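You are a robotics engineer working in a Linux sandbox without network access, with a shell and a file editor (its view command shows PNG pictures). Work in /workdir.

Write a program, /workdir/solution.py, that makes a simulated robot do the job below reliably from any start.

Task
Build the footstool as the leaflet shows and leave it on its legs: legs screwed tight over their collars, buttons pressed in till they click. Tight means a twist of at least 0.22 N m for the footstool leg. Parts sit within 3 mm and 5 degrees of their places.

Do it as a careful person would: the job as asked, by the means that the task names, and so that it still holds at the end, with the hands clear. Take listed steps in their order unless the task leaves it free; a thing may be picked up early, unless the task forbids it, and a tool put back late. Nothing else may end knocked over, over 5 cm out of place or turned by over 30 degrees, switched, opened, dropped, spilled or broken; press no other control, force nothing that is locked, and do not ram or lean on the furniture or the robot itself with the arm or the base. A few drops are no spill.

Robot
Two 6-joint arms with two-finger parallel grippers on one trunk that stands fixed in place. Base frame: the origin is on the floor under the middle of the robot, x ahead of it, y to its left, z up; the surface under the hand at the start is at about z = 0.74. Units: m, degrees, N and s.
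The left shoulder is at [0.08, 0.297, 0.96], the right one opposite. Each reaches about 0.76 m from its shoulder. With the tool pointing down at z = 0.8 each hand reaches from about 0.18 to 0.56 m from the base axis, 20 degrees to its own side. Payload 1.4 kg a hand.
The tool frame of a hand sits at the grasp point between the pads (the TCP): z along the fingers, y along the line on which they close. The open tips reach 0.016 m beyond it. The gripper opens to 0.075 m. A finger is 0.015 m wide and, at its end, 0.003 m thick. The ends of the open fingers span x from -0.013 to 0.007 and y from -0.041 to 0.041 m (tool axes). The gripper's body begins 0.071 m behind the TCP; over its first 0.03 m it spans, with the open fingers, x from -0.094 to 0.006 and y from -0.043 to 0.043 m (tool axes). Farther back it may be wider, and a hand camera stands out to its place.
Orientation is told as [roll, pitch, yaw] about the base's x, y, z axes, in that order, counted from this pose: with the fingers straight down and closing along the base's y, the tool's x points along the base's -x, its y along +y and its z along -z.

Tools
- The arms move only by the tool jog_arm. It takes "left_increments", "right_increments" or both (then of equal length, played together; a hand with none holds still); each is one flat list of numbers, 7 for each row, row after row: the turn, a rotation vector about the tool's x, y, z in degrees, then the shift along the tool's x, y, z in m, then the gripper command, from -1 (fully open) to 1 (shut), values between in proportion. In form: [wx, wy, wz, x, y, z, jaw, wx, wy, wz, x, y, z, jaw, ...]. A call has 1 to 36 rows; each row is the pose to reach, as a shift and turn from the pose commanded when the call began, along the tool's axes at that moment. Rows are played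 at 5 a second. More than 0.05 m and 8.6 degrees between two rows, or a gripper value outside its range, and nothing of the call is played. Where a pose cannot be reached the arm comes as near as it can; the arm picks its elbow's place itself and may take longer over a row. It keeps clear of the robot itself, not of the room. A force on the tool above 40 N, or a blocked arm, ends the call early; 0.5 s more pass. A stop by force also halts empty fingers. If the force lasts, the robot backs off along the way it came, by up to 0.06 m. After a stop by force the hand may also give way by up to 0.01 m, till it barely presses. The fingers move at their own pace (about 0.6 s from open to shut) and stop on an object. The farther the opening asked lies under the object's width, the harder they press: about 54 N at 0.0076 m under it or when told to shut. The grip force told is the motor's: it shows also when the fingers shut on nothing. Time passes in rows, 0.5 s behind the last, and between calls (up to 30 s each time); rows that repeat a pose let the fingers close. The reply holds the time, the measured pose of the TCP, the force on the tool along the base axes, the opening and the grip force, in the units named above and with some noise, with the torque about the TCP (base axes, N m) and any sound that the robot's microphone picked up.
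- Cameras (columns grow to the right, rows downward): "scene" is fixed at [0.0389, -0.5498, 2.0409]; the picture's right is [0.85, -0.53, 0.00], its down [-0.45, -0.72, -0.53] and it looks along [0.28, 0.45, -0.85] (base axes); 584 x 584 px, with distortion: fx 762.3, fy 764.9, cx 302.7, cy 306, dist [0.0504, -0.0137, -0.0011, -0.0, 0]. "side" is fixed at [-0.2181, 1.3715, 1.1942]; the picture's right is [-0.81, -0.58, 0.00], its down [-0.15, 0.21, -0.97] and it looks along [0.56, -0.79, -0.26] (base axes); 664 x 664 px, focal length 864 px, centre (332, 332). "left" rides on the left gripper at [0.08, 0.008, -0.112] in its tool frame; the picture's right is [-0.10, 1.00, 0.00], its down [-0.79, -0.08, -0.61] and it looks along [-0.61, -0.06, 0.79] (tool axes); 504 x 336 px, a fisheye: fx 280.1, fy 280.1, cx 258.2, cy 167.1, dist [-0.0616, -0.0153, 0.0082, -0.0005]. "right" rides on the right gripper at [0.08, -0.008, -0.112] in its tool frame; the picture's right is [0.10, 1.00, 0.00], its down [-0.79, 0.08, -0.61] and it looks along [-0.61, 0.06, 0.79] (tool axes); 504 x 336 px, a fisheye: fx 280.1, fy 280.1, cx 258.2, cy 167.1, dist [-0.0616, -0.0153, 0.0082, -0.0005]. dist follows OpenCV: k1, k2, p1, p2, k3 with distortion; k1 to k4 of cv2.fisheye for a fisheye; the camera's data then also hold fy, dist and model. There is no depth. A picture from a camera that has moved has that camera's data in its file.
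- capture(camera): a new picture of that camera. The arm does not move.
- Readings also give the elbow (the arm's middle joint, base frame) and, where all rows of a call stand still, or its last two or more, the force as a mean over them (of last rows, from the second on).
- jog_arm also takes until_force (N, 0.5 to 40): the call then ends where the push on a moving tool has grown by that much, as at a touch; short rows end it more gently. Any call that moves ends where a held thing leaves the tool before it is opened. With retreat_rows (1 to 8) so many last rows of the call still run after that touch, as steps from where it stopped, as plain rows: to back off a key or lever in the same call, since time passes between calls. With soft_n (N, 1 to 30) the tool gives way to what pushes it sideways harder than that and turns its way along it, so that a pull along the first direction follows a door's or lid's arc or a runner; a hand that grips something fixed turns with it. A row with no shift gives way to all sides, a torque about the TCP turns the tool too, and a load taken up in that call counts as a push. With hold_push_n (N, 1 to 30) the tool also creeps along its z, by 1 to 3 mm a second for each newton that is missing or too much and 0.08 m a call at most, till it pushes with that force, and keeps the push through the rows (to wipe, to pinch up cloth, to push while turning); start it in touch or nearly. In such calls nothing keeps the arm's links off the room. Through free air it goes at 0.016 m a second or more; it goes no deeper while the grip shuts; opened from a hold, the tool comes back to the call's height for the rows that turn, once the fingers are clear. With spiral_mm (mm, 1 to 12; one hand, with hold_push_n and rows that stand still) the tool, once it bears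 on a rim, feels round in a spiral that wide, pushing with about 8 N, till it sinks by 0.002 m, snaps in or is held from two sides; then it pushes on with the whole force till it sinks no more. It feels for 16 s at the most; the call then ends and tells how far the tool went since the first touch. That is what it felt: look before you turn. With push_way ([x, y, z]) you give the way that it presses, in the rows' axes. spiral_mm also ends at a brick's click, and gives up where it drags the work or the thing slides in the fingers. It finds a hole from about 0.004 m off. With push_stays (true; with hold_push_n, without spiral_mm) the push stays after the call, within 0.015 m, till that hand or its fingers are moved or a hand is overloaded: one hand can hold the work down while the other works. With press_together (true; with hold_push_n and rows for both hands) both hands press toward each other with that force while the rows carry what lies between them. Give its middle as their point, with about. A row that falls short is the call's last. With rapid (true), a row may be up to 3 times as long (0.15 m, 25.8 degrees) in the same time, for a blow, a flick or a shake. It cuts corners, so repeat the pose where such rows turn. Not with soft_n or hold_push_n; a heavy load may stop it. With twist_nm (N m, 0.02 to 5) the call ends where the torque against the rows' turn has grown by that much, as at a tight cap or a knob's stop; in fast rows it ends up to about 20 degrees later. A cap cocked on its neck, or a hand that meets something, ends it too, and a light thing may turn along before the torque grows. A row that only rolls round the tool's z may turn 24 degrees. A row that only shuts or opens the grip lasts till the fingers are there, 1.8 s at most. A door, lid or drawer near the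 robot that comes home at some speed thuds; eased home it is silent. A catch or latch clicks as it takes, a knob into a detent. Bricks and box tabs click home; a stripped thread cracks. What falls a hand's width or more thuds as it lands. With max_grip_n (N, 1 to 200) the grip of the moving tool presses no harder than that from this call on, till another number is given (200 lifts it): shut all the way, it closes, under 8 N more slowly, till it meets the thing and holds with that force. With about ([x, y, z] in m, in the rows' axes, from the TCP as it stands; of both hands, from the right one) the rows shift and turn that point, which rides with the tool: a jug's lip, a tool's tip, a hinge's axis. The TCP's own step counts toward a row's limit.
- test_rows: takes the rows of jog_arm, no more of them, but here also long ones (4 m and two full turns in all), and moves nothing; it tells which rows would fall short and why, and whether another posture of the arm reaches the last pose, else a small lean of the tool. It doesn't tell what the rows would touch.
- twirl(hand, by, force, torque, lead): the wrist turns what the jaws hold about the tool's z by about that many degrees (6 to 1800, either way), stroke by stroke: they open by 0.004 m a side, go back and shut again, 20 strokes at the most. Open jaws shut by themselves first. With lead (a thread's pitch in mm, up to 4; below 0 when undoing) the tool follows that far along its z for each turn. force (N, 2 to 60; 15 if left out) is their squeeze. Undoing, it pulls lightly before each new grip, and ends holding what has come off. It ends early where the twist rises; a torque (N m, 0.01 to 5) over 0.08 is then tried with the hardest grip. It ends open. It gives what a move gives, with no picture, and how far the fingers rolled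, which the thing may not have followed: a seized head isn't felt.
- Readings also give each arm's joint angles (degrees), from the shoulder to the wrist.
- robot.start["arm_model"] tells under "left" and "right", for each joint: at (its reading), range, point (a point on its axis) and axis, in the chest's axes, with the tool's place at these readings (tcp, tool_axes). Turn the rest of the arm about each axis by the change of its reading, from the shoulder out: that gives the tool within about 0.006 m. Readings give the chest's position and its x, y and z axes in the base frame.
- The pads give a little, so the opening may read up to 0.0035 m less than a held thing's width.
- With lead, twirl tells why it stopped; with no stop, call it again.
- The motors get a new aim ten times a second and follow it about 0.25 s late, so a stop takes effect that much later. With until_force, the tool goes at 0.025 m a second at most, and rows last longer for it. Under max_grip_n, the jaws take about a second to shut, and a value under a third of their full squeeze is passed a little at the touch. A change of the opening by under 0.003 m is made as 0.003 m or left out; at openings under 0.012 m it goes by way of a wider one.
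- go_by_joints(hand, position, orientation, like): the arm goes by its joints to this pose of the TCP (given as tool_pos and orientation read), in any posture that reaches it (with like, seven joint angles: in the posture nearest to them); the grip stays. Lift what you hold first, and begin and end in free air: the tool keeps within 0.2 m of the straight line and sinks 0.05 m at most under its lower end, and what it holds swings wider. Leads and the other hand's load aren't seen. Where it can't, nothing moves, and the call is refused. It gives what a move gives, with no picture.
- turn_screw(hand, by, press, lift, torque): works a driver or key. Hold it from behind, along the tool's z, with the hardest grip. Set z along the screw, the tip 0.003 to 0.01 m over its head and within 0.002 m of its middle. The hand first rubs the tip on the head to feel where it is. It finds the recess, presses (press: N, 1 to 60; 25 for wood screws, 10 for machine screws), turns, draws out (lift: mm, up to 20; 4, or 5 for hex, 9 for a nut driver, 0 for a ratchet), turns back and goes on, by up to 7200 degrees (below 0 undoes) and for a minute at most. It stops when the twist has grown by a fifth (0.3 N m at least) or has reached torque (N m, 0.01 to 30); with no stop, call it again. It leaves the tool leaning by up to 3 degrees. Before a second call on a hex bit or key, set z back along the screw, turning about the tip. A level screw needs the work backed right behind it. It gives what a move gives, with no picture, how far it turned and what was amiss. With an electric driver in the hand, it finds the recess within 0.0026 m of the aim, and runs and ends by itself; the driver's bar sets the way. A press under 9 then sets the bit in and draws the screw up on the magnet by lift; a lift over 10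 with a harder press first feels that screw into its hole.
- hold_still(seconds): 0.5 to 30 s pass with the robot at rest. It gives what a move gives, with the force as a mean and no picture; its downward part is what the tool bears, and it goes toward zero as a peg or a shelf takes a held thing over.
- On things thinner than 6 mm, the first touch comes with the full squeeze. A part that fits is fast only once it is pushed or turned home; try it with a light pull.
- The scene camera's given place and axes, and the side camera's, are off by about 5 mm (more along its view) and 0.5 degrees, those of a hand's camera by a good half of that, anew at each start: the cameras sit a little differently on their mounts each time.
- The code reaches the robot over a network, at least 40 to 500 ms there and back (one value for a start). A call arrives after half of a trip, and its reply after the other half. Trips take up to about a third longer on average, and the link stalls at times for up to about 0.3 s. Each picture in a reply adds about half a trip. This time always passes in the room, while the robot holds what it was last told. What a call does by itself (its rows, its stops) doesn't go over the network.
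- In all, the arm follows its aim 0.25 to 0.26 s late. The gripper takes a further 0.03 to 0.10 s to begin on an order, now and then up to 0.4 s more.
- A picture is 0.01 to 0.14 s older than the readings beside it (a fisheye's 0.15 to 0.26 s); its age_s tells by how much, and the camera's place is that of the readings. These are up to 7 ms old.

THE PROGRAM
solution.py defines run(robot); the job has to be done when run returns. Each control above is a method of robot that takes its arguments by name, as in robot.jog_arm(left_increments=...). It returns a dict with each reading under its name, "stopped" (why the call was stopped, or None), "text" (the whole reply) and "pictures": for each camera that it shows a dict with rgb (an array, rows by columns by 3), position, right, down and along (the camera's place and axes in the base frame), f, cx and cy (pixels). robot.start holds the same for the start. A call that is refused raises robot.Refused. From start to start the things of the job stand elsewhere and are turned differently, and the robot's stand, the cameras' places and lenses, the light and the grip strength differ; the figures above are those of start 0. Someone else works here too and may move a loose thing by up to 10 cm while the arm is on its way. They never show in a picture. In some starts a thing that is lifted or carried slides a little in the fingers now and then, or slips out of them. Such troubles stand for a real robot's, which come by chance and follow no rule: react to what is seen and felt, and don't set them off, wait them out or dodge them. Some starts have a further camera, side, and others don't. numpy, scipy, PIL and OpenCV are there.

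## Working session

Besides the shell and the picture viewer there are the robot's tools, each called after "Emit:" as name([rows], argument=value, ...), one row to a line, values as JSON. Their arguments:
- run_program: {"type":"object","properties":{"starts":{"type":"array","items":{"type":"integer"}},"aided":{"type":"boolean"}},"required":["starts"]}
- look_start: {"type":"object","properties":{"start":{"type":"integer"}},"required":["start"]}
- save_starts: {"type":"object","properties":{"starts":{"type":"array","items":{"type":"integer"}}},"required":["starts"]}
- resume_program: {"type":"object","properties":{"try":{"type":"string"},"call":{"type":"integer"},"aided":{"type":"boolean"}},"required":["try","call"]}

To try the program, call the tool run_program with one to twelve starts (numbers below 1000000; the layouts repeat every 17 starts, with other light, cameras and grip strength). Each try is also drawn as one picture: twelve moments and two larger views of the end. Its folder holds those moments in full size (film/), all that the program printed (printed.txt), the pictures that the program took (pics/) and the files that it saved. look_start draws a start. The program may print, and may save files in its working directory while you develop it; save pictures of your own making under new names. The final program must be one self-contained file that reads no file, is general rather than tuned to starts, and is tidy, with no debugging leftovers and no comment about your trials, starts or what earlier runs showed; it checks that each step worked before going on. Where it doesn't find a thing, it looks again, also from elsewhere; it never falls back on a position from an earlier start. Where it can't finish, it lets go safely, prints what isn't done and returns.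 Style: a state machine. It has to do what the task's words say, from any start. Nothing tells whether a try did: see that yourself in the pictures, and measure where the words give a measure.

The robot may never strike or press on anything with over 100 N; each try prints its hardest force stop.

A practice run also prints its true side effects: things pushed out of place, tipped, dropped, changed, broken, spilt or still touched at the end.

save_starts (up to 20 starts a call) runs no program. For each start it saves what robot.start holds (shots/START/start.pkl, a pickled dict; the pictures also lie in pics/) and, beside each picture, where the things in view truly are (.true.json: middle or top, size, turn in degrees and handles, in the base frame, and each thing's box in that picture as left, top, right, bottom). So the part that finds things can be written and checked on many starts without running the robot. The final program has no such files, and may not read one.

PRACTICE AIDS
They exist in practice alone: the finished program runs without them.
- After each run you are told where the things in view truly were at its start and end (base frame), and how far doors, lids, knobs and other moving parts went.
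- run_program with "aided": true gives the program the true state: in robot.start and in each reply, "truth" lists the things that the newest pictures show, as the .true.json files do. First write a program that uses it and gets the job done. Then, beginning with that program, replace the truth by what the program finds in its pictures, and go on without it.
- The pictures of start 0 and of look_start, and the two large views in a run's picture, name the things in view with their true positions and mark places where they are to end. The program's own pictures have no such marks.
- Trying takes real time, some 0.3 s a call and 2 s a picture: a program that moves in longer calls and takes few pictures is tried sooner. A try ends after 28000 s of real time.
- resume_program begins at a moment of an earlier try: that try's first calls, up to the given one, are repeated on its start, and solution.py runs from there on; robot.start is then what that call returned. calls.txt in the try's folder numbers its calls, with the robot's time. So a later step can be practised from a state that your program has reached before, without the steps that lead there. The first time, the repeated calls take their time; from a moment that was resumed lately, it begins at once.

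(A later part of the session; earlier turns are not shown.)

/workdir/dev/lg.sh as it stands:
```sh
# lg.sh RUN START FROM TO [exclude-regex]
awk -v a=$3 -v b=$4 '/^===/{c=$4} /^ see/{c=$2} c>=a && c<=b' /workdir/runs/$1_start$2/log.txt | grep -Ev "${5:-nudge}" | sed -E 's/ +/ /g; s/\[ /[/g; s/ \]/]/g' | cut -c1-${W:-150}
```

```bash
cd /workdir/dev; cat src/40_arm.py src/55_scout.py
```

```text
# ---------------------------------------------------------------- moving an arm

STIFFNESS = np.array([80.0, 80.0, 80.0, 10.0, 10.0, 10.0])
FRICTION = np.array([0.25, 1.1, 1.0, 0.62, 0.58, 0.64]) * DEG
SAG = np.array([0, 0, -0.2, 0.05, 0, 0.1]) * DEG
NIP = np.array([0, 0, -0.009])


class Arm:
    """One arm. Postures are true joint angles; the aims sent allow for errors, friction and load."""

    def __init__(self, robot, side):
        self.robot, self.side = robot, side
        self.heard = []
        self.read(robot.start)
        self.aim, self.jaw = self.q.copy(), OPEN
        self.in_step = False
        self.slack, self.way = np.zeros(6), np.zeros(6)
        self.sag, self.friction = SAG.copy(), FRICTION.copy()
        self.burden, self.burden_at = np.zeros(3), NIP
        self.held = self.move = self.gripped = None
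        self.greys = []
        picture = robot.start["pictures"].get(side) or robot.capture(camera=side)["pictures"][side]
        u, _, vt = np.linalg.svd(np.array([picture["right"], picture["down"], picture["along"]]).T)
        self.errors = Errors(side, inv(forward(side, self.q)) @ pose(picture["position"], u @ vt))

    def read(self, reply):
        side, sign = self.side, SIDE[self.side]
        j = reply[side + "_joint angles"]
        q = np.array([-sign * j[0], j[1], j[3] - 90, j[4] - 90, sign * (j[5] - 90), sign * j[6]]) * DEG
        told = pose(reply[side + "_tool_pos"],
                    Rotation.from_euler("xyz", reply[side + "_orientation"], degrees=True).as_matrix())
        weights = np.repeat([5.0, 0.75], 3)
        A = jacobian(side, q) * weights[:, None]
        self.q = q + np.linalg.solve(A.T @ A + np.eye(6), A.T @ (gap(forward(side, q), told) * weights))
        self.opening = reply[side + "_grip_width"]
        self.force = np.array(reply[side + "_contact_force"])
        self.torque = np.array(reply[side + "_ft_torque"])
        self.reply = reply
        if reply.get("heard"):
            self.heard.append(str(reply["heard"]))
            print("HEARD", reply["heard"])  # DEV

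    def load_torques(self, q=None):
        """What the outer force that the hand is meant to bear puts on the joints."""
        q = self.q if q is None else q
        if not self.burden.any():
            return np.zeros(6)
        q = q + self.errors.values[Errors.ZERO]
        return self.burden @ jacobian(self.side, q, carry(forward(self.side, q), self.burden_at))[:3]

    @property
    def posture(self):
        return self.errors.joints(self.q, self.slack, self.load_torques())

    @property
    def pose(self):
        return self.hand_at(self.posture)

    def hand_at(self, posture):
        return self.errors.stand() @ forward(self.side, posture)

    def reach(self, T):
        return inverse(self.side, inv(self.errors.stand()) @ T)

    def room(self, posture, weight=np.zeros(3), at=NIP):
        """How far from the joints' limits a posture is, and the aim that would bear a weight in it."""
        q = posture - self.errors.values[Errors.ZERO]
        if norm(weight) < 2:
            return joint_room(q)
        T, places, axes, _ = chain(self.side, posture)
        point = T[..., :3, 3] + (T[..., :3, :3] @ at[..., None])[..., 0]
        torques = np.sum(axes * cross(point[..., None, :] - places, weight), -1)
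        give = np.sum(torques ** 2 / STIFFNESS, -1) / norm(weight) - 5 * MM * norm(weight)
        return np.min([joint_room(q), joint_room(q - torques / STIFFNESS) + 2 * DEG,
                       np.interp(np.nan_to_num(give), [0.02, 0.045, 0.06], [90, 10, 1.55]) * DEG], 0)

    def within_limits(self, posture):
        """The posture within the joints' limits that brings the hand nearest to where this one would."""
        low, high = self.errors.values[Errors.ZERO] + [JOINT_LOW + DEG, JOINT_HIGH - DEG]
        T, q, weights = forward(self.side, posture), np.clip(posture, low, high), np.repeat([1, 0.1], 3)
        for _ in range(4 * (q != posture).any()):
            J = jacobian(self.side, q) * weights[:, None] * ((q > low) & (q < high))
            step = np.linalg.solve(J.T @ J + 1e-3 * np.eye(6), J.T @ (weights * gap(forward(self.side, q), T)))
            q = np.clip(q + step, low, high)
        return q

    def clicked(self):
        """Whether something has been heard to snap in, and not to pop out again."""
        sounds = " ".join(self.heard)
        return max(sounds.rfind("snap"), sounds.rfind("click")) > sounds.rfind("pop")

    def pace(self):
        """A heavy load is moved slowly."""
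        return 1 - 0.6 * ramp(norm(self.burden), 1, 6)

    def look(self):
        """Pictures come late, so the arm first has to stand still for a moment."""
        self.read(self.robot.hold_still(seconds=0.5))
        return View(self.robot.capture(camera=self.side)["pictures"][self.side], self)

    def rows_to(self, aim, back, length):
        """The rows that take the aim on to this one, as counted in a call, none of them too long."""
        step = gap(forward(self.side, self.aim), forward(self.side, aim))
        count = int(max(norm(step[:3]) / 0.047, norm(step[3:]) / (8 * DEG)) / length) + 1
        steps, self.aim = back @ forward(self.side, np.linspace(self.aim, aim, count + 1)[1:]), aim
        return np.c_[rotvec(steps[:, :3, :3]) * TOOL_AXES / DEG, steps[:, :3, 3] * TOOL_AXES,
                     np.full(count, np.clip(1 - 2 * self.jaw / OPEN, -1, 1))].tolist()

    def eased(self, q, neutral):
        """A call counts as blocked if it ends farther off its aim than the force told accounts for. Gives a safe aim
        if one is needed: first the joints' friction is taken up the other way, then the hand is left to give."""
        J = jacobian(self.side, q)
        off = J[:3] @ (self.aim - q)
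        excess = unit(off) @ (J[:3] - 5 * MM * STIFFNESS * inv(J).T[:3])
        best = neutral - 0.7 * self.friction * np.sign(excess)
        now, lowest = excess @ (self.aim - q), excess @ (best - q)
        if norm(off) < 0.046 or now < 0.036:
            return None
        print("  eased", np.array([norm(off), now, lowest]) / MM)  # DEV
        aim = self.aim + (best - self.aim) * ramp(0.035, now, min(lowest, now - MM))
        return q + (aim - q) * 0.045 / max(lowest, 0.045)

    def send(self, steps, **options):
        """Play steps: the joints' aim, the readings that it should lead to, the aim without friction, the opening."""
        self.regain_step()
        while steps:
            back, rows = inv(forward(self.side, self.aim)), []
            while steps and len(rows) < 29:
                aim, q, neutral, self.jaw = steps.pop(0)
                rows += self.rows_to(np.clip(aim, JOINT_LOW, JOINT_HIGH), back, 3 if options.get("rapid") else 1)
            aim = self.eased(q, neutral)
            if aim is not None:
                rows += self.rows_to(np.clip(aim, JOINT_LOW, JOINT_HIGH), back, 1)
            self.read(self.robot.jog_arm(**{self.side + "_increments": sum(rows, [])}, **options))
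            if self.reply["stopped"] or "out of reach" in self.reply["text"]:
                print("STOP", [l for l in self.reply["text"].split("\n") if not l.startswith(("left_", "right_", "chest"))], self.q / DEG, self.aim / DEG, self.force)  # DEV
                self.lose_step()
                if "torque grew" in str(self.reply["stopped"]):
                    return
                raise Trouble(f"the {self.side} arm was stopped: {self.reply['stopped'] or 'out of reach'}")

    def lose_step(self):
        self.aim, self.in_step = self.q + self.sag, False

    def regain_step(self):
        """After a call that ended at an aim of the robot's own choosing, set a known one."""
        if not self.in_step:
            aim = np.clip(self.q + self.sag, JOINT_LOW + DEG, JOINT_HIGH - DEG)
            T = forward(self.side, aim)
            with suppress(self.robot.Refused):
                self.read(self.robot.go_by_joints(
                    hand=self.side, position=T[:3, 3].tolist(), like=self.reply[self.side + "_joint angles"],
                    orientation=Rotation.from_matrix(T[:3, :3]).as_euler("xyz", degrees=True).tolist()))
                self.aim, self.in_step = aim, True

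    def follow(self, postures, rest=2, jaw=None, burden=None, free=True, **options):
        """Go through postures, a row each. In free air, learn how far each joint trails its aim."""
        if not np.isfinite(postures).all():
            raise Trouble(f"the {self.side} arm cannot reach that far")
        jaws = np.broadcast_to(self.jaw if jaw is None else jaw, len(postures))
        burdens = np.linspace(self.burden, self.burden if burden is None else burden, len(postures) + 1)
        start = last = self.q
        steps, way = [], np.zeros(6)
        idle = self.aim + self.load_torques() / STIFFNESS - self.q - self.sag
        idle = np.clip(idle, -0.8 * self.friction, 0.8 * self.friction)
        for posture, self.burden, jaw in zip(postures, burdens[1:], jaws):
            load = self.load_torques(posture - self.errors.values[Errors.ZERO])
            q = self.errors.readings(posture, self.slack, load)
            moving = np.abs(q - last) > 0.03 * DEG
            way, last = np.where(moving, np.sign(q - last), way), np.where(moving, q, last)
            neutral = q + self.sag - load / STIFFNESS
            steps.append((neutral + np.where(way, way * self.friction, idle), q, neutral, jaw))
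        self.send(steps + steps[-1:] * rest, **options)
        went = self.q - start
        far = np.abs(last - start) > 0.5 * DEG
        self.slack = np.where(far, way, np.clip(self.slack + went / (0.1 * DEG), -1, 1))
        if free and rest:
            short = np.clip(last - self.q, -DEG, DEG) * np.abs(way)
            turned = (way * self.way < 0) & ~far
            share = np.where(turned, 0.4, 0.1)
            self.friction = np.clip(self.friction + share * short * way, 0.4 * FRICTION, 1.6 * FRICTION)
            self.sag = np.clip(self.sag + (0.95 - share) * short, -3 * DEG, 3 * DEG)
        self.way = np.where(way != 0, way, self.way)

    def glide(self, T, step=0.012, partly=False, **options):
        """Go straight to a pose; if it need be reached only partly, as near as the joints allow."""
        start, way = self.pose, gap(self.pose, T)
        count = int(max(norm(way[:3]), 0.2 * norm(way[3:])) / step) + 1
        postures = self.reach(np.array([moved(start, way * (i + 1) / count) for i in range(count)]))
        postures = [self.within_limits(posture) for posture in postures if np.isfinite(posture).all()]
        short = gap(self.hand_at(postures[-1]), T) if postures else way
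        if not postures or max(norm(short[:3]), 0.1 * norm(short[3:])) > (0.03 if partly else 0.004):
            raise Trouble(f"the {self.side} arm cannot reach {np.round(T[:3, 3], 3)}")
        self.follow(postures, **options)

    def miss(self, T, point=NIP):
        return carry(T, point) - carry(self.pose, point)

    def settle(self, T, within=2.5 * MM, point=NIP, **options):
        for _ in range(3):
            if norm(self.miss(T, point)) > within:
                self.glide(T, **options)

    def wrist_turn(self, point, way):
        """The turn of the wrist's joints that shifts a point of the hand this way, seen from above."""
        posture = self.posture
        J = jacobian(self.side, posture, carry(forward(self.side, posture), point))[:2] * [0, 0, 0, 1, 1, 0]
        return way[..., :2] @ np.linalg.solve(J @ J.T + 0.03 ** 2 * np.eye(2), J)

    def nudge(self, point, goal, within=0.5 * MM):
        """Bring a point of the hand over a goal by the wrist alone, whose joints move most finely."""
        for _ in range(5):
            way = goal - carry(self.pose, point)
            print("  nudge", way / MM)  # DEV
            if norm(way[:2]) < within:
                break
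            self.follow([self.posture + self.wrist_turn(point, 0.85 * way)])

    def grip(self, opening, **options):
        """Move the fingers alone."""
        self.jaw = opening
        row = [0.0] * 6 + [float(np.clip(1 - 2 * opening / OPEN, -1, 1))]
        for _ in range(3):
            self.read(self.robot.jog_arm(**{self.side + "_increments": row}, **options))
            if self.reply["stopped"]:
                self.lose_step()
            if opening or self.reply[self.side + "_grip_force"] > 8:
                break

    def swing(self, *postures, pace=1.0, **options):
        """Go by the joints through these postures, starting and ending gently."""
        corners = [self.posture, *postures]
        path = np.vstack([np.linspace(a, b, 12) for a, b in zip(corners, corners[1:])])
        T = forward(self.side, path)
        turns = norm(rotvec(T[1:, :3, :3] @ T[:-1, :3, :3].transpose(0, 2, 1)))
        rows = np.max([norm(np.diff(T[:, :3, 3], axis=0)) / 0.04, turns / (6.8 * DEG),
                       np.abs(np.diff(path, axis=0)).max(1) / (12 * DEG)], 0)
        rows = np.r_[0, np.cumsum(rows / pace + 1e-9)]
        count = int(rows[-1]) + 2
        steps = np.minimum(1, np.minimum(np.arange(count) + 1.2, np.arange(count)[::-1] + 0.8) / 2)
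        at = np.cumsum(steps) / steps.sum() * rows[-1]
        self.follow(np.array([np.interp(at, rows, joint) for joint in path.T]).T, **options)


# ---------------------------------------------------------------- looking around

# Hand poses from which the whole table is seen: x, y, z, roll, pitch, yaw.
LOOKOUTS = {
    "right": [(0.32, -0.12, 0.97, 0, 0, 15), (0.42, -0.02, 0.95, -10, -5, 80), (0.5, -0.16, 0.96, 8, -25, 15),
              (0.42, -0.1, 0.96, 14, 5, -65), (0.4, -0.33, 0.97, 6, -3, -90), (0.25, -0.35, 0.98, 5, 8, 0),
              (0.42, -0.45, 0.96, -12, 5, 75), (0.49, -0.27, 0.95, -22, 0, 90)],
    "left": [(0.32, 0.08, 0.97, 0, 0, -25), (0.4, 0, 0.95, 8, 0, -85), (0.49, 0.1, 0.96, -8, -25, -35),
             (0.41, 0.36, 0.98, 12, 8, -95), (0.25, 0.33, 0.98, -5, 8, -5), (0.43, 0.16, 0.96, -14, 5, 70),
             (0.4, 0.46, 0.98, -8, -5, 85), (0.28, 0.58, 0.98, 12, 0, 10)]}
ALL_ROUND = rz(np.arange(0, 360, 15) * DEG)
NUDGED = np.r_[MM, MM, 0, 0, 0, 0.5 * DEG]
SETTLED = np.r_[1.5 * MM, 1.5 * MM, 0.5 * MM, 0.2 * DEG, 0.2 * DEG, 0.7 * DEG]
SLID = np.r_[[MM] * 3, [2 * DEG] * 3]


def lookouts(arm):
    return [pose(row[:3], Rotation.from_euler("xyz", row[3:], degrees=True).as_matrix())
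            for row in LOOKOUTS[arm.side]]


def stiff(arm, T, *burden):
    """A cost for hand poses near the joints' limits; infinite out of reach."""
    room = arm.room(arm.reach(T), *burden)
    return np.where(room > 1.6 * DEG, np.exp(-np.abs(room) / (10 * DEG)) + 6 * ramp(room, 6 * DEG, 0), np.inf)


class Scout:
    """Moves the hands about and keeps the world up to date with what their cameras show."""

    def __init__(self, robot):
        self.arms = [Arm(robot, side) for side in LOOKOUTS]
        self.world = World(self.arms)
        self.dice = np.random.default_rng(0)
        self.last_known, self.homes = [], {}
        self.troubles, self.setbacks = (Trouble, ValueError, robot.Refused), 0

    def survey(self):
        """Look over the table from well above it; learn the arms' errors and find the parts."""
        world, views = self.world, []
        self.arms[1].swing(PARKED[self.arms[1].side], jaw=OPEN)
        for arm in self.arms:
            own = []
            for T in lookouts(arm):
                arm.swing(inverse(arm.side, T), jaw=OPEN)
                own.append(arm.look())
            arm.swing(PARKED[arm.side])
            find_mount(arm, own)
            world.enter(arm.errors)
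            views += own
        calibrate(world.belief, views)
        search = Search(world, views)
        search.find_table()
        for shapes in ((FRAME, RACK), (FRAME, RACK, PAD, SLAT, LEG)):
            search.find(*shapes, least=0.62)
            for view in views:
                world.observe(view)
        search.find_fixtures()
        search.find_all()

    def look(self, arm, *wanted):
        """Take a picture. Tells whether it shows the wanted parts, if need be a little off their places."""
        world = self.world
        self.view = arm.look()
        before = keep_view(self, arm)  # DEV
        for holder in self.arms:
            if holder.held:
                world.doubt(holder.held, 0.25 * SLID)
        world.observe(self.view)
        for part in wanted:
            if part in self.view.missed:
                world.doubt(part, 5 * (NUDGED if part.bearer is None else SLID))
                world.match(self.view, part)
        for part in [part for part in self.view.missed if part.bearer is None and part.shape.radius > 0.1]:
            if world.find_again(self.view, part, [part.pose], RESTING * [3, 3, 1, 1, 1, 2], 0.85):
                print("  found again", part)  # DEV
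        log_view(self, arm, before)  # DEV
        return self.view.seen.keys() >= set(wanted)

    def park(self, arm):
        if norm(arm.posture - PARKED[arm.side]) > 12 * DEG:
            self.go(arm, PARKED[arm.side])

    def go(self, arm, posture, opening=None, **options):
        if arm.room(posture) <= 1.5 * DEG:
            raise Trouble(f"the {arm.side} arm cannot reach its goal")
        route = Space(self.world, arm).route(arm.posture, posture, max(arm.opening, opening or 0))
        arm.swing(*route, jaw=opening, pace=arm.pace(), **options)

    def travel(self, arm, T, opening=None, **options):
        """Take a hand to a pose by a free way; the other arm, if idle, gets out of the way first."""
        for other in self.arms:
            if other is not arm and not other.held:
                self.park(other)
        self.go(arm, arm.reach(T), opening, **options)

    def rise(self, arm, by):
        arm.glide(Space(self.world, arm).way_off(arm.pose, by, arm.opening))

    def vantage(self, point, distance, earlier=(), slant=0.0):
        """A hand and a free pose from which its camera sees a point, unlike the earlier poses."""
        R = np.vstack([ALL_ROUND @ ry(pitch * DEG) for pitch in (10, -10, -30, -45, -60, -75)])
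        T = np.vstack([pose(point + (distance + more) * R[:, :, 2], R) for more in (0, 0.05, 0.1, 0.16)])
        costs = 1.5 * (lean(T) - slant) ** 2 + 10 * norm(T[:, :3, 3] - point) + 0.2 * self.dice.random(len(T))
        for other in earlier:
            costs += 2 * ramp(norm((T - other) @ [-0.08, 0, 0.112, 1]), 0.16, 0)
        options = []
        for arm in (arm for arm in self.arms if not arm.held):
            postures = arm.reach(T)
            space = Space(self.world, arm, alone=not any(a.held for a in self.arms))
            free = space.room(postures, OPEN) > 0.03
            total = np.where(free, costs + stiff(arm, T) + 0.25 * norm(postures - arm.posture), np.inf)
            options.append((total.min(), arm, T[total.argmin()]))
        cost, arm, T = min(options, key=lambda option: option[0])
        if not np.isfinite(cost):
            raise Trouble(f"no hand can look at {np.round(point, 2)}")
        return arm, T

    def is_there(self, arm, part):
        """Look at a part. A button does not stand out on the pad; it is there unless its hole shows."""
        return self.look(arm, part) or part in self.world.fitted(BUTTON) and part not in self.view.missed

    def make_sure(self, arm, part):
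        if not self.is_there(arm, part):
            self.lose(part)
            raise Trouble(f"the {part} is not where it should be")

    def inspect(self, part, distance):
        arm, T = self.vantage(part.place, distance)
        self.travel(arm, T, OPEN)
        self.make_sure(arm, part)

    def lose(self, part):
        print("lost sight of the", part)
        self.last_known.append(part.place * [1, 1, 0] + TABLE * Z)
        self.world.lose(part)

    def search_poses(self):
        """Where to look from: round the places where things were lost, then over the whole table."""
        for point in self.last_known[::-1]:
            earlier = []
            for _ in range(3):
                arm, T = self.vantage(point, 0.22, earlier)
                earlier.append(T)
                yield arm, T
        for arm in self.arms:
            for T in lookouts(arm):
                T = moved(T, self.dice.normal(0, 1, 6) * [0.02, 0.03, 0, 0.05, 0.05, 0.1])
                if Space(self.world, arm, alone=True).room(arm.reach(T[None]), OPEN)[0] > 0.03:
                    yield arm, T

    def search(self, *shapes):
        """Look until no part of these shapes is missing, or there is nowhere left to look from."""
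        views = []
        for arm, T in self.search_poses():
            self.travel(arm, T, OPEN)
            self.look(arm)
            views.append(self.view)
            self.world.find_seated(self.view)
            if len(views) > 1:
                Search(self.world, views[-5:], LIES + ODD_LIES).find_all(max(0.68, 0.9 - 0.04 * len(views)))
            if not any(map(self.world.missing, shapes)):
                break
        self.last_known = []
```

```bash
cd /workdir/dev; W=330 bash lg.sh 031 28 95 125 | head -40; cat src/50_plan.py | sed -n 1,110p
```

```text
 see 96 r [0.38 0.07 -0.23] but:1.00/0
seen [-0.16 -0.89 31.42 -0.13 0.99 -0.02]
 see 99 r [0.46 0.52 1.35] but:1.00/1
put down [1.62 1.44 -0.23 0.15 -0.55 0.26] [-1.1 0.1 3.2]
 see 106 r [-0.24 0.1 -0.46] 
released [1.1 0.56 0.29 -0.61 0.57 1.66] TRUE [177. -793. -46.] tilt 47
=== clear_bench call 107 t 197 cpu 15
drag slat at [0.182, 0.096, 0.746] left cost 9.1 pitch 25 [0.03 0. 0.]
 see 111 l [-0.28 -0.56 -0.7] 
STOP ['time: 213.0', "left hand out of reach, approached as far as the arm can: row 3 (row 3: the arm would meet the robot's body; short by 0.005 m and 0.0 degrees)", "left joints allow a turn about the tool's z of: [40.0, -160.0]"] [-45.58 30.7 26.83 -40.68 -22.09 -33.68] [-47.34 33.85 29.59 -46.42 -23.2 -32.25] [-0.3 -0.5 0.8]
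clear_bench: the left arm was stopped: out of reach
=== clear_bench call 113 t 214 cpu 17
drag slat at [0.182, 0.095, 0.746] left cost 9.2 pitch 25 [0.03 0. 0.]
 see 117 l [0.26 -0.8 0.17] 
STOP ['time: 221.9', "left hand out of reach, approached as far as the arm can: row 4 (row 4: the arm would meet the robot's body; short by 0.006 m and 0.0 degrees)", "left joints allow a turn about the tool's z of: [40.0, -160.0]"] [-45.59 30.71 27.59 -41.83 -22.29 -33.81] [-47.08 33.5 29.7 -46.19 -23.17 -31.89] [1.1 0.6 -0.1]
clear_bench: the left arm was stopped: out of reach
=== clear_bench call 119 t 223 cpu 19
drag slat at [0.182, 0.095, 0.746] left cost 9.2 pitch 25 [0.03 0. 0.]


# ---------------------------------------------------------------- keeping clear

# Balls that fill the robot's parts, in mm: x, y, z, radius. A finger's y counts from its inner face.
FINGER_BALLS = np.array([
    [-5.5, 1.7, -14.4, 1.7], [0, 1.7, -14.4, 1.7], [5.5, 1.7, -14.4, 1.7], [-5, 2.5, -4, 2.5], [3, 2.5, -4, 2.5],
    [11, 2.5, -4, 2.5], [-4, 3.3, 5, 3.3], [7, 3.3, 5, 3.3], [18, 3.3, 5, 3.3], [-3, 4.5, 16, 4.5],
    [11, 4.5, 16, 4.5], [25, 4.5, 16, 4.5], [0, 7, 29, 7], [15, 7, 29, 7], [30, 7, 29, 7],
    [3, 10, 44, 10], [21, 10, 44, 10], [40, 10, 46, 10], [4, 13, 61, 13], [27, 13, 62, 13],
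    [50, 13, 63, 13], [70, 10, 66, 10], [87, 7, 69, 7]]) * MM
HAND_BALLS = np.vstack([
    np.c_[grid([8, 44, 80], [-30, 0, 30], [86]), np.full(9, 17)],
    [[44, 0, 120, 38], [44, 0, 166, 42], [-5, 0, 128, 12], [-28, 0, 126, 10], [-50, 0, 124, 10],
     [-70, 0, 122, 12], [-87, 8, 120, 19], [-87, -8, 120, 19]]]) * MM
LINK_BALLS = (
    (1, np.array([[0, 0, z, 50] for z in (70, 135, 200, 264)]) * MM),
    (2, np.array([[x, 0, 60, 42] for x in (20, 65, 110, 155, 200, 245)]) * MM),
    (3, np.array([[62, 0, -74, 40], [40, 0, -30, 35]]) * MM))
LINK_COUNT = sum(len(balls) for _, balls in LINK_BALLS)
PLATFORM = Shape("platform", None, [block([-0.3, 0.169], both(0.45), [0.808, 0.866])], [np.zeros((0, 10))])
PARKED = {side: np.array([70 * sign, -10, 22, -20, 0, 0]) * DEG for side, sign in SIDE.items()}
SWEEP = np.array([0.5, 0.4, 0.3, 0.2, 0.15, 0.1])
FAR = 0.06


def arm_balls(arm, postures, opening):
    """Middles of the balls that fill the arm, for each posture, and their radii; fingers first."""
    T, places, _, links = chain(arm.side, postures)
    finger = FINGER_BALLS + [0, opening / 2, 0, 0]
    groups = [(T[:, :3, :3], T[:, :3, 3], np.vstack([finger, finger * [1, -1, 1, 1], HAND_BALLS]))]
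    groups += [(links[:, j], places[:, j], balls) for j, balls in LINK_BALLS]
    middles = [balls[:, :3] @ R.transpose(0, 2, 1) + p[:, None] for R, p, balls in groups]
    return carry(arm.errors.stand(), np.hstack(middles)), np.concatenate([g[2][:, 3] for g in groups])


def room_around(middles, radii, bodies):
    """For each set of balls, how near it comes to any of the bodies; FAR at most."""
    room = np.full(middles.shape[:2], FAR)
    radii = np.broadcast_to(radii, room.shape)
    low, high = middles.min(1) - radii.max() - FAR, middles.max(1) + radii.max() + FAR
    for shape, T in bodies:
        corners = carry(T, shape.corners)
        least, most = corners.min(0), corners.max(0)
        sets = np.flatnonzero(np.all((low < most) & (high > least), 1))
        if len(sets):
            apart = np.maximum(least - middles[sets], middles[sets] - most).max(-1) - radii[sets]
            i, j = np.nonzero(apart < room[sets])
            i = sets[i]
            room[i, j] = np.minimum(room[i, j], shape.distance(carry(inv(T), middles[i, j])) - radii[i, j])
    return room.min(1)


def from_segment(points, a, b):
    share = np.clip(np.sum((points - a) * (b - a), -1) / (norm(b - a) ** 2 + 1e-12), 0, 1)
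    return norm(points - a - share[..., None] * (b - a))


def ways_off(arm, T):
    """Straight ways by which a hand may leave a pose, the more natural ones first."""
    inward, ahead, back = unit((ROOT[arm.side] - T[:3, 3]) * [1, 1, 0]), T[:3, 0], T[:3, 2]
    return unit(np.array([Z, Z + back, back, Z + inward, back - ahead, back + ahead, 0.2 * Z - ahead]))


class Space:
    """The room that one arm has, with everything else standing still."""

    def __init__(self, world, arm, but=(), alone=False):
        self.arm, self.other, self.burden = arm, None, (arm.burden, arm.burden_at)
        self.bodies = world.bodies(*but, *(part for item in (arm, *but) for part in world.family(item))) + world.fixtures
        if not alone:
            other = next(a for a in world.arms if a is not arm)
            self.other = arm_balls(other, other.posture[None], other.opening)
        self.load = np.vstack([np.zeros((0, 3))] + [carry(inv(arm.pose) @ part.pose, part.shape.skin)
                                                    for part in world.family(arm)])
        # The pad is carried nearly level, or its weight turns it in the fingers.
        self.up = arm.held.local[:3, 2] if arm.held and arm.held.shape is PAD else None

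    def room(self, postures, opening, load=True):
        """How near the arm, and what it carries, comes to anything in each posture."""
        reached = self.arm.room(postures, *self.burden * load) > 1.5 * DEG
        if load and self.up is not None:
            tilts = np.arccos(self.arm.hand_at(np.vstack([postures, self.arm.posture]))[:, 2, :3] @ (0.9999 * self.up))
            reached &= tilts[:-1] < max(tilts[-1], 20 * DEG) + 4 * DEG
        room = np.full(len(postures), -1.0)
        if reached.any():
            middles, radii = arm_balls(self.arm, postures[reached], opening)
            apart = middles[..., 2] - TABLE
            if load and len(self.load):
                T = self.arm.hand_at(postures[reached])
                points = self.load @ T[:, :3, :3].transpose(0, 2, 1) + T[:, None, :3, 3]
                own = [(cdist(a, b[-LINK_COUNT:]) - radii[-LINK_COUNT:]).min(1) for a, b in zip(points, middles)]
                apart = np.hstack([np.minimum(points[..., 2] - TABLE, np.add(own, 0.017)), apart])
                middles, radii = np.hstack([points, middles]), np.r_[np.zeros(len(self.load)), radii]
            for end in (ROOT[self.arm.side] - 0.09 * Z, middles[:, 3 - LINK_COUNT, None]):
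                own = from_segment(middles[:, :-LINK_COUNT], ROOT[self.arm.side], end) - 0.06
                apart[:, :-LINK_COUNT] = np.minimum(apart[:, :-LINK_COUNT], own)
            if self.other:
                between = cdist(middles.reshape(-1, 3), self.other[0][0]) - self.other[1] - 0.015
                apart = np.minimum(apart, between.min(1).reshape(apart.shape))
            room[reached] = np.minimum(room_around(middles, radii, self.bodies), (apart - radii).min(1))
        return room

    def way_off(self, T, by, opening):
        """The pose this far from a given one whose straight way leaves the most room."""
        ways = by * ways_off(self.arm, T)
        rooms = [self.room(self.arm.reach(shifted(T, np.linspace(0.2, 1, 5)[:, None] * way)), opening) for way in ways]
        best = np.argmax([room.min() + 0.2 * room.mean() - 0.7 * MM * i for i, room in enumerate(rooms)])
        if rooms[best].min() > -1:
            return shifted(T, ways[best])
```

```bash
cd /workdir/dev; W=420 bash lg.sh 031 34 975 1002 | sed 's/"left joints allow[^"]*",//; s/the commanded pose is now the measured one//' | head -30; echo; W=420 bash lg.sh 031 42 1080 1100 | sed 's/"left joints allow[^"]*",//; s/the commanded pose is now the measured one//' | head -30
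```

```text
 see 985 l [-0.03 -0.02 -0.05] 
released [0.05 0.13 -0.13 0.06 0.01 0.21] 
=== buttons call 986 t 1743 cpu 73
 see 989 l [-0.1 -0.02 -0.35] 
 eased [103.57 85.99 -6.4]
HEARD snap
STOP ['time: 1752.1',  'heard: snap', 'stops so far: 1', 'stopped in row 6 (left hand): the arm was blocked (hand on something outside); '] [-8.38 28.77 -5.22 -74.99 6.71 3.9] [-8.77 32.6 -1.98 -64.45 6.15 4.36] [-1. -0.7 1.2]
buttons: the left arm was stopped: stopped in row 6 (left hand): the arm was blocked (hand on something outside); 
=== buttons call 993 t 1753 cpu 73
 see 1000 l [-0. -0. 0.03] 
 eased [101.73 103.49 4.76]
 press 10 [-2.43 -0.55 -0.45] [3.4 -0.1 10.5] 
 eased [175. 76.63 34.75]
STOP ['time: 1771.3',  'stops so far: 2', 'stopped in row 5 (left hand): the arm was blocked (hand on something outside); '] [-8.35 29. -5.41 -75.1 7.28 3.7] [-8.67 34.53 -0.49 -57.49 6.24 4.22] [1.1 0.5 1.3]
buttons: the left arm was stopped: stopped in row 5 (left hand): the arm was blocked (hand on something outside); 

 see 1088 l [0.88 -1.08 0.87] sto:0.98/2
seen [-0.88 1.3 39.52 -0.31 0.2 -0.21]
 eased [89.63 61.66 24.31]
STOP ['time: 1732.9',  'stops so far: 1', 'stopped in row 30 (left hand): the arm was blocked; '] [-5.68 -2.38 38.21 -100.28 -27.27 56.74] [-5.33 -6. 34.34 -120.21 -33.94 61.19] [0.9 -0.7 -7.7]
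turn_over: the left arm was stopped: stopped in row 30 (left hand): the arm was blocked; 
=== turn_over call 1090 t 1734 cpu 81
STOP ['time: 1738.3',  'stops so far: 3', 'stopped in row 6 (left hand): the arm was blocked; '] [-5.69 -2.77 36.8 -89.39 -25.38 55.71] [-5.51 -7.56 31.49 -101.88 -32.58 59.58] [-1.8 -0.7 -2.1]
 see 1097 l [-0.18 0.47 -0.3] sto:0.98/1
 eased [46.11 68.18 -37.84]
put down [3.24 -2.08 1.24 -0.23 -0.06 -0.25] [1.4 -0.6 -2.6]
let down 14 [-0.69 -1.75 0.39 -0.19 -0.28 -0.24] [2.6 -0.8 -1.4]
```

```bash
cd /workdir/dev; grep -n "JOINT_LOW\b" src/00_head.py | head -3; grep -h -A2 "eased" ../runs/031_start*/log.txt | grep -v "^--" | sed -E 's/ +/ /g; s/"(left|right) joints allow[^"]*",//; s/the commanded pose is now the measured one//' | awk '/eased/{e=$0; getline; n=$0; if (n ~ /HEARD/) {getline; n=$0}; print e, "=>", substr(n,1,(n ~ /STOP/)?20:40)}' | sort -t'[' -k2 -n -r | awk 'NR<=70'; grep -c eased ../runs/031_start*/log.txt | tr '\n' ' '
```

```text
135:JOINT_LOW = np.array([-140, -80, -66, -172, -83, -113]) * DEG
187:    return np.nan_to_num(np.minimum((q - JOINT_LOW) * [1, 1, 0.4, 1, 1, 1], JOINT_HIGH - q).min(-1), nan=-1.0)
 eased [175. 76.63 34.75] => STOP ['time: 1771.3'
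 eased [173.66 75.04 33.51] => STOP ['time: 1808.8'
 eased [173.55 79.4 41.38] => STOP ['time: 1844.1'
 eased [172.28 69.94 33.26] => STOP ['time: 1861.6'
 eased [171.94 80.9 43.07] => STOP ['time: 1896.7'
 eased [171.91 83.16 44.96] => STOP ['time: 1826.3'
 eased [170.44 72.12 35.97] => STOP ['time: 1879.0'
 eased [156.12 127.92 25.85] => STOP ['time: 1789.2'
 eased [103.57 85.99 -6.4 ] => STOP ['time: 1752.1'
 eased [102.22 105.29 7.15] => STOP ['time: 1935.6'
 eased [101.73 103.49 4.76] =>  press 10 [-2.43 -0.55 -0.45] [ 3.4 -0.1
 eased [98.9 96.12 -4.03] =>  press 10 [-1.21 -0.03 -1.01] [1.8 0.1 9
 eased [ 98.55 106.05 3.4 ] =>  press 10 [-2.74 0.02 -0.89] [ 3. 0.3 10
 eased [ 97.49 114.95 11.18] =>  press 10 [-1.8 -0.03 -0.75] [ 2.5 -0.2 
 eased [ 96.89 115.74 13.29] =>  press 10 [-2.16 0.58 1.22] [3.5 0.2 9.9
 eased [ 96.7 117.66 14.99] =>  press 10 [-2.83 0.16 -0.64] [ 4.4 -0.3 
 eased [ 95.45 110.36 3.38] =>  press 10 [-3.07 0.3 -0.15] [ 3.3 -0.9 9
 eased [ 94.93 109.63 6.34] =>  press 10 [-2.68 0.26 -0.71] [ 2.9 0.7 1
 eased [ 93.74 48.54 -51.89] =>  press 27 [ 1.66 -1.31 6.91] [-0.4 1.7 2
 eased [93.05 38.28 0.96] =>  see 740 l [-0.59 -0.02 0.41] sto:0.99/3
 eased [ 92.45 97.94 -17.97] => STOP ['time: 2006.2'
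 eased [92. 66.3 23.57] => STOP ['time: 1803.6'
 eased [ 91.86 46.86 -49.56] =>  press 27 [ 2.08 -1.86 7.35] [ 0.6 1.2 2
 eased [89.63 61.66 24.31] => STOP ['time: 1732.9'
 eased [ 87.87 100.95 -11.87] => STOP ['time: 2133.5'
 eased [87.21 92.6 88.26] =>  see 1010 l [ 0.27 -0.68 0.8 ] sto:0.98/
 eased [86.95 41.52 -3.27] =>  press 10 [-0.49 0.16 0.68] [-1.5 0.5 11
 eased [ 86.12 166.31 91.93] =>  press 10 [-0.78 -0.31 2.06] [5. 1.7 6.8
 eased [ 86. 207.05 40.21] =>  press 10 [ 0.35 -1.77 1.05] [2.2 2.1 9.
 eased [ 83.67 436.58 178.07] =>  press 10 [-0.7 -1.78 -2.48] [3. 3.2 7.5
 eased [ 82.16 424.21 194.59] =>  press 10 [-0.43 -2.08 -3.55] [3.5 4.1 7
 eased [80.99 96.85 3.21] =>  see 1266 l [ 1.12 -1.19 0.27] sto:0.98/
 eased [ 77.94 261.73 202.06] =>  press 10 [-1.89 -0.81 1.39] [4.9 3. 4.7
 eased [77.87 60.25 21.48] =>  press 10 [0.04 0.39 0.62] [-1.6 0.1 10.
 eased [ 76.66 84.33 -65.98] =>  press 10 [-0.76 -0.32 -0.09] [-0.2 -0.1
 eased [ 76.38 340.29 150.72] =>  press 10 [-0.56 -1.71 -1.06] [2.3 4.8 7
 eased [ 76.22 338.84 100.72] =>  press 10 [-0.8 -1.5 -2.19] [2.2 3.6 8.1
 eased [ 71.7 167.45 8.84] =>  press 10 [ 0.15 -0.9 -0.02] [ 2.7 3. 10
 eased [70.49 39.25 13.17] =>  see 835 l [-0.02 -0.14 0.55] sto:1.00/2
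 eased [ 69.19 60.45 -29.06] => STOP ['time: 2070.7'
 eased [ 67.06 97.08 -15.32] =>  press 10 [-0.27 0.23 0.72] [1.6 0. 9. ]
 eased [65.75 40.34 -4.69] =>  press 10 [0.87 0.08 3.84] [-2.3 1. 8.9]
 eased [65.45 62.4 11.54] =>  press 10 [ 0.03 -0.44 0.01] [ 1.2 1.3 1
 eased [64.49 70.54 26.26] =>  press 10 [-1.33 -0.02 5.27] [1.7 0.2 9.
 eased [64.36 39.28 -0.09] =>  eased [59.03 56.92 14.02]
 eased [ 63.35 119.08 66.13] =>  press 10 [-0.75 -0.29 -0.23] [3.2 3.7 7
 eased [ 63.18 131.69 88.92] =>  press 10 [-0.7 -0.9 -0.11] [0.4 0. 7.5]
 eased [ 61.77 65.37 -34.63] =>  press 10 [-0.51 -0.15 0.67] [-0.9 1.1 8
 eased [ 60.16 96.34 -24.63] =>  see 587 l [-0.15 -0.15 -0.48] 
 eased [59.81 60.01 8.38] =>  eased [59.63 49.01 -0.35]
 eased [ 59.79 75.24 -14.37] => lifted [ 0.2 -0.69 35.73 -0.26 -0.17 0.0
 eased [59.65 49.62 0.89] => put down [-1.58 -0.49 1.23 -0.15 -0.08 -
 eased [59.38 52.93 19.48] =>  eased [56.35 52.38 18.95]
 eased [58.88 39.94 11.81] =>  eased [56.26 40.38 11.78]
 eased [58.61 56.89 13.58] =>  eased [58.72 56.95 13.55]
 eased [57.41 36.73 -2.51] =>  eased [55.21 41.68 -1.07]
 eased [56.13 52.45 18.64] => put down [ 2.96 1.17 1.33 -0.7 -0.63 -0.
 eased [55.78 40.4 11.73] => put down [ 1.36 1.22 0.61 0.41 -0.21 0. 
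 eased [ 55.62 98.87 -15.02] =>  press 10 [-0.72 0.36 -0.66] [-2.3 0.4 8
 eased [ 55.62 58.65 -22.78] =>  see 716 l [-0.1 -0.17 -0.18] 
 eased [ 55.49 54.45 -44.78] =>  press 16 [0.25 0.58 0.99] [-1.7 1.8 15.
 eased [55.32 36.85 0.9 ] =>  see 730 l [ 0.04 0. -0. ] sto:0.99/0
 eased [ 54.91 37.86 -11.84] =>  see 1165 l [0.3 0.08 0.13] sto:0.91/1
 eased [54.78 39.69 -2.95] => put down [-0.47 -3.34 0.78 0.3 1.28 -1.2
 eased [ 54.71 54.14 -41.66] =>  press 16 [-0.81 -0.48 1.31] [-0.9 2. 14
 eased [54.28 41.46 16.03] =>  eased [54.36 41.63 17.21]
 eased [53.99 40.41 12.77] =>  eased [54.19 41. 14.74]
 eased [51.42 43.3 -0.62] =>  eased [48.79 39.1 -5.03]
 eased [ 51.39 58.23 -23.43] =>  eased [ 51.26 57.9 -23.5 ]
 eased [ 51.33 58.41 -23.73] =>  eased [ 51.35 58.35 -23.57]
../runs/031_start20/log.txt:33 ../runs/031_start28/log.txt:2 ../runs/031_start30/log.txt:29 ../runs/031_start32/log.txt:19 ../runs/031_start33/log.txt:39 ../runs/031_start34/log.txt:45 ../runs/031_start36/log.txt:18 ../runs/031_start39/log.txt:45 ../runs/031_start40/log.txt:34 ../runs/031_start42/log.txt:55 ../runs/031_start43/log.txt:32 ../runs/031_start46/log.txt:40 
```

```bash
cd /workdir/dev; W=420 bash lg.sh 031 42 1070 1300 | sed 's/"left joints allow[^"]*",//; s/the commanded pose is now the measured one//' | grep -E "STOP|shift|eased|rest" | cut -c1-260; sed -n 1085,1092p ../runs/031_start42/calls.txt | cut -c1-250
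```

```text
released [-1.64 0.25 -0.02 0.28 0.15 0.46] 
shift stool at [0.493, 0.111, 0.841] left cost 24.0 pitch 90 [0.51 0.16 0.89] 23
 eased [89.63 61.66 24.31]
STOP ['time: 1732.9',  'stops so far: 1', 'stopped in row 30 (left hand): the arm was blocked; '] [-5.68 -2.38 38.21 -100.28 -27.27 56.74] [-5.33 -6. 34.34 -120.21 -33.94 61.19] [0.9 -0.7 -7.7]
STOP ['time: 1738.3',  'stops so far: 3', 'stopped in row 6 (left hand): the arm was blocked; '] [-5.69 -2.77 36.8 -89.39 -25.38 55.71] [-5.51 -7.56 31.49 -101.88 -32.58 59.58] [-1.8 -0.7 -2.1]
 eased [46.11 68.18 -37.84]
released [-1.29 -0.53 0.08 -0.21 -0.04 -0.26] 
shift stool at [0.494, 0.109, 0.841] left cost 24.6 pitch 90 [0.51 0.16 0.89] 23
 eased [92. 66.3 23.57]
STOP ['time: 1803.6',  'stops so far: 4', 'stopped in row 30 (left hand): the arm was blocked; '] [-7.94 -3.88 38.49 -96.1 -22.21 56.41] [-7.54 -8.16 33.77 -118.14 -29.01 60.92] [0.2 -0.5 -8.7]
STOP ['time: 1809.0',  'stops so far: 6', 'stopped in row 6 (left hand): the arm was blocked; '] [-7.65 -4.89 36.84 -86.08 -19.97 56.61] [-7.81 -9.95 31.03 -99.28 -26.57 60.36] [-2.2 0. -3.3]
 eased [51.13 37.34 -89.28]
released [0.22 0.49 0.1 -0.05 -0.01 0.09] 
shift stool at [0.499, 0.106, 0.841] left cost 25.3 pitch 90 [0.51 0.16 0.89] 23
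 eased [54.91 37.86 -11.84]
 eased [49.21 38.56 -17.95]
 eased [48.68 37.76 -19.06]
released [-3.53 -2. -0.13 0.05 0.14 -0.13] 
shift stool at [0.502, 0.155, 0.89] left cost 30.9 pitch 44 [0.54 0.14 0.89] 128
 eased [102.22 105.29 7.15]
STOP ['time: 1935.6',  'stops so far: 7', 'stopped in row 30 (left hand): the arm was blocked; '] [-21.38 17.39 8.89 -66.61 -15.08 -23.01] [-21.16 11.41 5.28 -80.66 -11.56 -27.64] [0.8 -0.1 -8.2]
STOP ['time: 1940.5',  'stops so far: 8', 'stopped in row 6 (left hand): the arm was blocked; '] [-21.4 17.62 6.35 -58.34 -16.4 -21.3] [-21.51 11.57 1.8 -67.23 -12.67 -24.47] [-7. 4.2 14.3]
released [2.65 1.24 0.33 0.01 0.03 0.22] 
shift stool at [0.506, 0.158, 0.891] left cost 34.1 pitch 40 [0.54 0.14 0.89] 128
 eased [92.45 97.94 -17.97]
STOP ['time: 2006.2',  'stops so far: 9', 'stopped in row 30 (left hand): the arm was blocked; '] [-21.81 18.9 4.48 -61.51 -13.31 -24.29] [-21.69 13.57 1.17 -72.83 -9.66 -28.17] [-0.9 0.3 -6.6]
released [0.22 0.31 0.24 -0.04 0. 0.78] 
shift stool at [0.506, 0.161, 0.891] left cost 36.3 pitch 35 [0.54 0.14 0.89] 128
 eased [69.19 60.45 -29.06]
STOP ['time: 2070.7',  'stops so far: 10', 'stopped in row 10 (left hand): the arm was blocked; '] [-13.73 9.31 20.13 -61.4 18.4 31.31] [-13.52 3.19 14.97 -71.28 16.19 34.71] [0.1 0.3 -7.5]
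 eased [80.99 96.85 3.21]
 eased [59.81 60.01 8.38]
 eased [59.63 49.01 -0.35]
 eased [59.65 49.62 0.89]
released [0.04 0.55 0.02 -0.04 -0.01 -0.01] 
shift stool at [0.504, 0.161, 0.891] left cost 39.1 pitch 35 [0.54 0.14 0.89] 128
 eased [87.87 100.95 -11.87]
STOP ['time: 2133.5',  'stops so far: 11', 'stopped in row 30 (left hand): the arm was blocked; '] [-22.33 22.64 -4.66 -52.47 -11.41 -24.79] [-22.13 17.38 -7.54 -62.55 -7.12 -28.49] [-0.3 -0.8 -6.8]
1085 1721.4 s jog_arm
1086 1724.0 s jog_arm
1087 1725.0 s hold_still
1088 1725.1 s capture
1089 1732.9 s jog_arm
1090 1734.0 s hold_still
1091 1735.3 s jog_arm
1092 1736.1 s go_by_joints
```

```bash
cd /workdir/dev; W=170 bash lg.sh 031 30 1525 1600 | head -60; grep -n "button" ../runs/031_start30/log.txt | grep -E "shift|fetch" | cut -c1-130
```

```text
=== buttons call 1526 t 2736 cpu 171
drag button at [0.363, -0.156, 0.757] right cost 3.0 pitch 62 [-0. -0.07 0.]
 see 1529 r [0.15 -0.02 0.07] 
 see 1539 r [-0.42 0.4 0.28] !but:0.20/-1
lost sight of the button at [0.363, -0.226, 0.757]
buttons: the button at [0.363, -0.226, 0.757] is not where it should be
=== buttons call 1540 t 2766 cpu 175
 see 1543 r [0.07 -0.42 0.35] !but:0.00/-1
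 see 1546 r [0.03 0.21 -0.23] 
 find button tilt 45 [361.47 -168.51 753.47] match 0.84
drag button at [0.361, -0.169, 0.753] right cost 2.6 pitch 62 [-0. -0.07 0.]
 see 1549 r [0.58 -0.28 -0.24] 
 see 1557 r [-0.1 0.21 -0.01] !but:0.00/-1
lost sight of the button at [0.362, -0.238, 0.754]
buttons: the button at [0.362, -0.238, 0.754] is not where it should be
=== buttons call 1558 t 2807 cpu 180
 see 1561 r [-0.54 -0.15 0.04] !but:0.04/-1
 see 1564 r [0.16 -0.04 0.2] !but:0.00/-1
 find button tilt 44 [361.53 -168.47 753.48] match 0.89
drag button at [0.362, -0.168, 0.753] right cost 2.6 pitch 62 [-0. -0.07 0.]
 see 1567 r [0.41 -0.19 -0.08] 
 see 1578 r [-0.16 0.13 -0.12] !but:0.10/-1
lost sight of the button at [0.362, -0.238, 0.754]
buttons: the button at [0.362, -0.238, 0.754] is not where it should be
=== buttons call 1579 t 2847 cpu 185
 see 1582 r [-0.63 -0.07 -0.09] !but:0.04/-1
 see 1585 r [0.2 0.01 0.13] !but:0.00/-1
 find button tilt 45 [361.51 -168.32 753.49] match 0.89
drag button at [0.362, -0.168, 0.753] right cost 2.6 pitch 62 [-0. -0.07 0.]
 see 1588 r [0.17 -0.08 -0.33] 
 see 1596 r [-0.12 0.08 0.06] !but:0.05/-1
lost sight of the button at [0.362, -0.238, 0.754]
buttons: the button at [0.362, -0.238, 0.754] is not where it should be
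=== buttons call 1597 t 2883 cpu 189
 see 1600 r [-0.35 -0.23 0.05] !but:0.04/-1
24:shift button at [0.359, -0.052, 0.758] right cost 1.8 pitch 10 [ 0.37 -0.38  0.75] 90
681:fetch button at [0.366, -0.242, 0.758] right cost 3.4 pitch 48 [ 0.44 -0.4   0.75]
699:fetch button at [0.432, -0.403, 0.754] right cost 1.0 pitch 28 False
734:fetch button at [0.517, -0.318, 0.758] right cost 0.7 pitch 28 False
763:fetch button at [0.461, -0.309, 0.753] right cost 2.0 pitch 35 False
793:fetch button at [0.364, -0.374, 0.753] right cost 1.2 pitch 20 False
824:fetch button at [0.594, -0.342, 0.758] right cost 0.6 pitch 28 False
```

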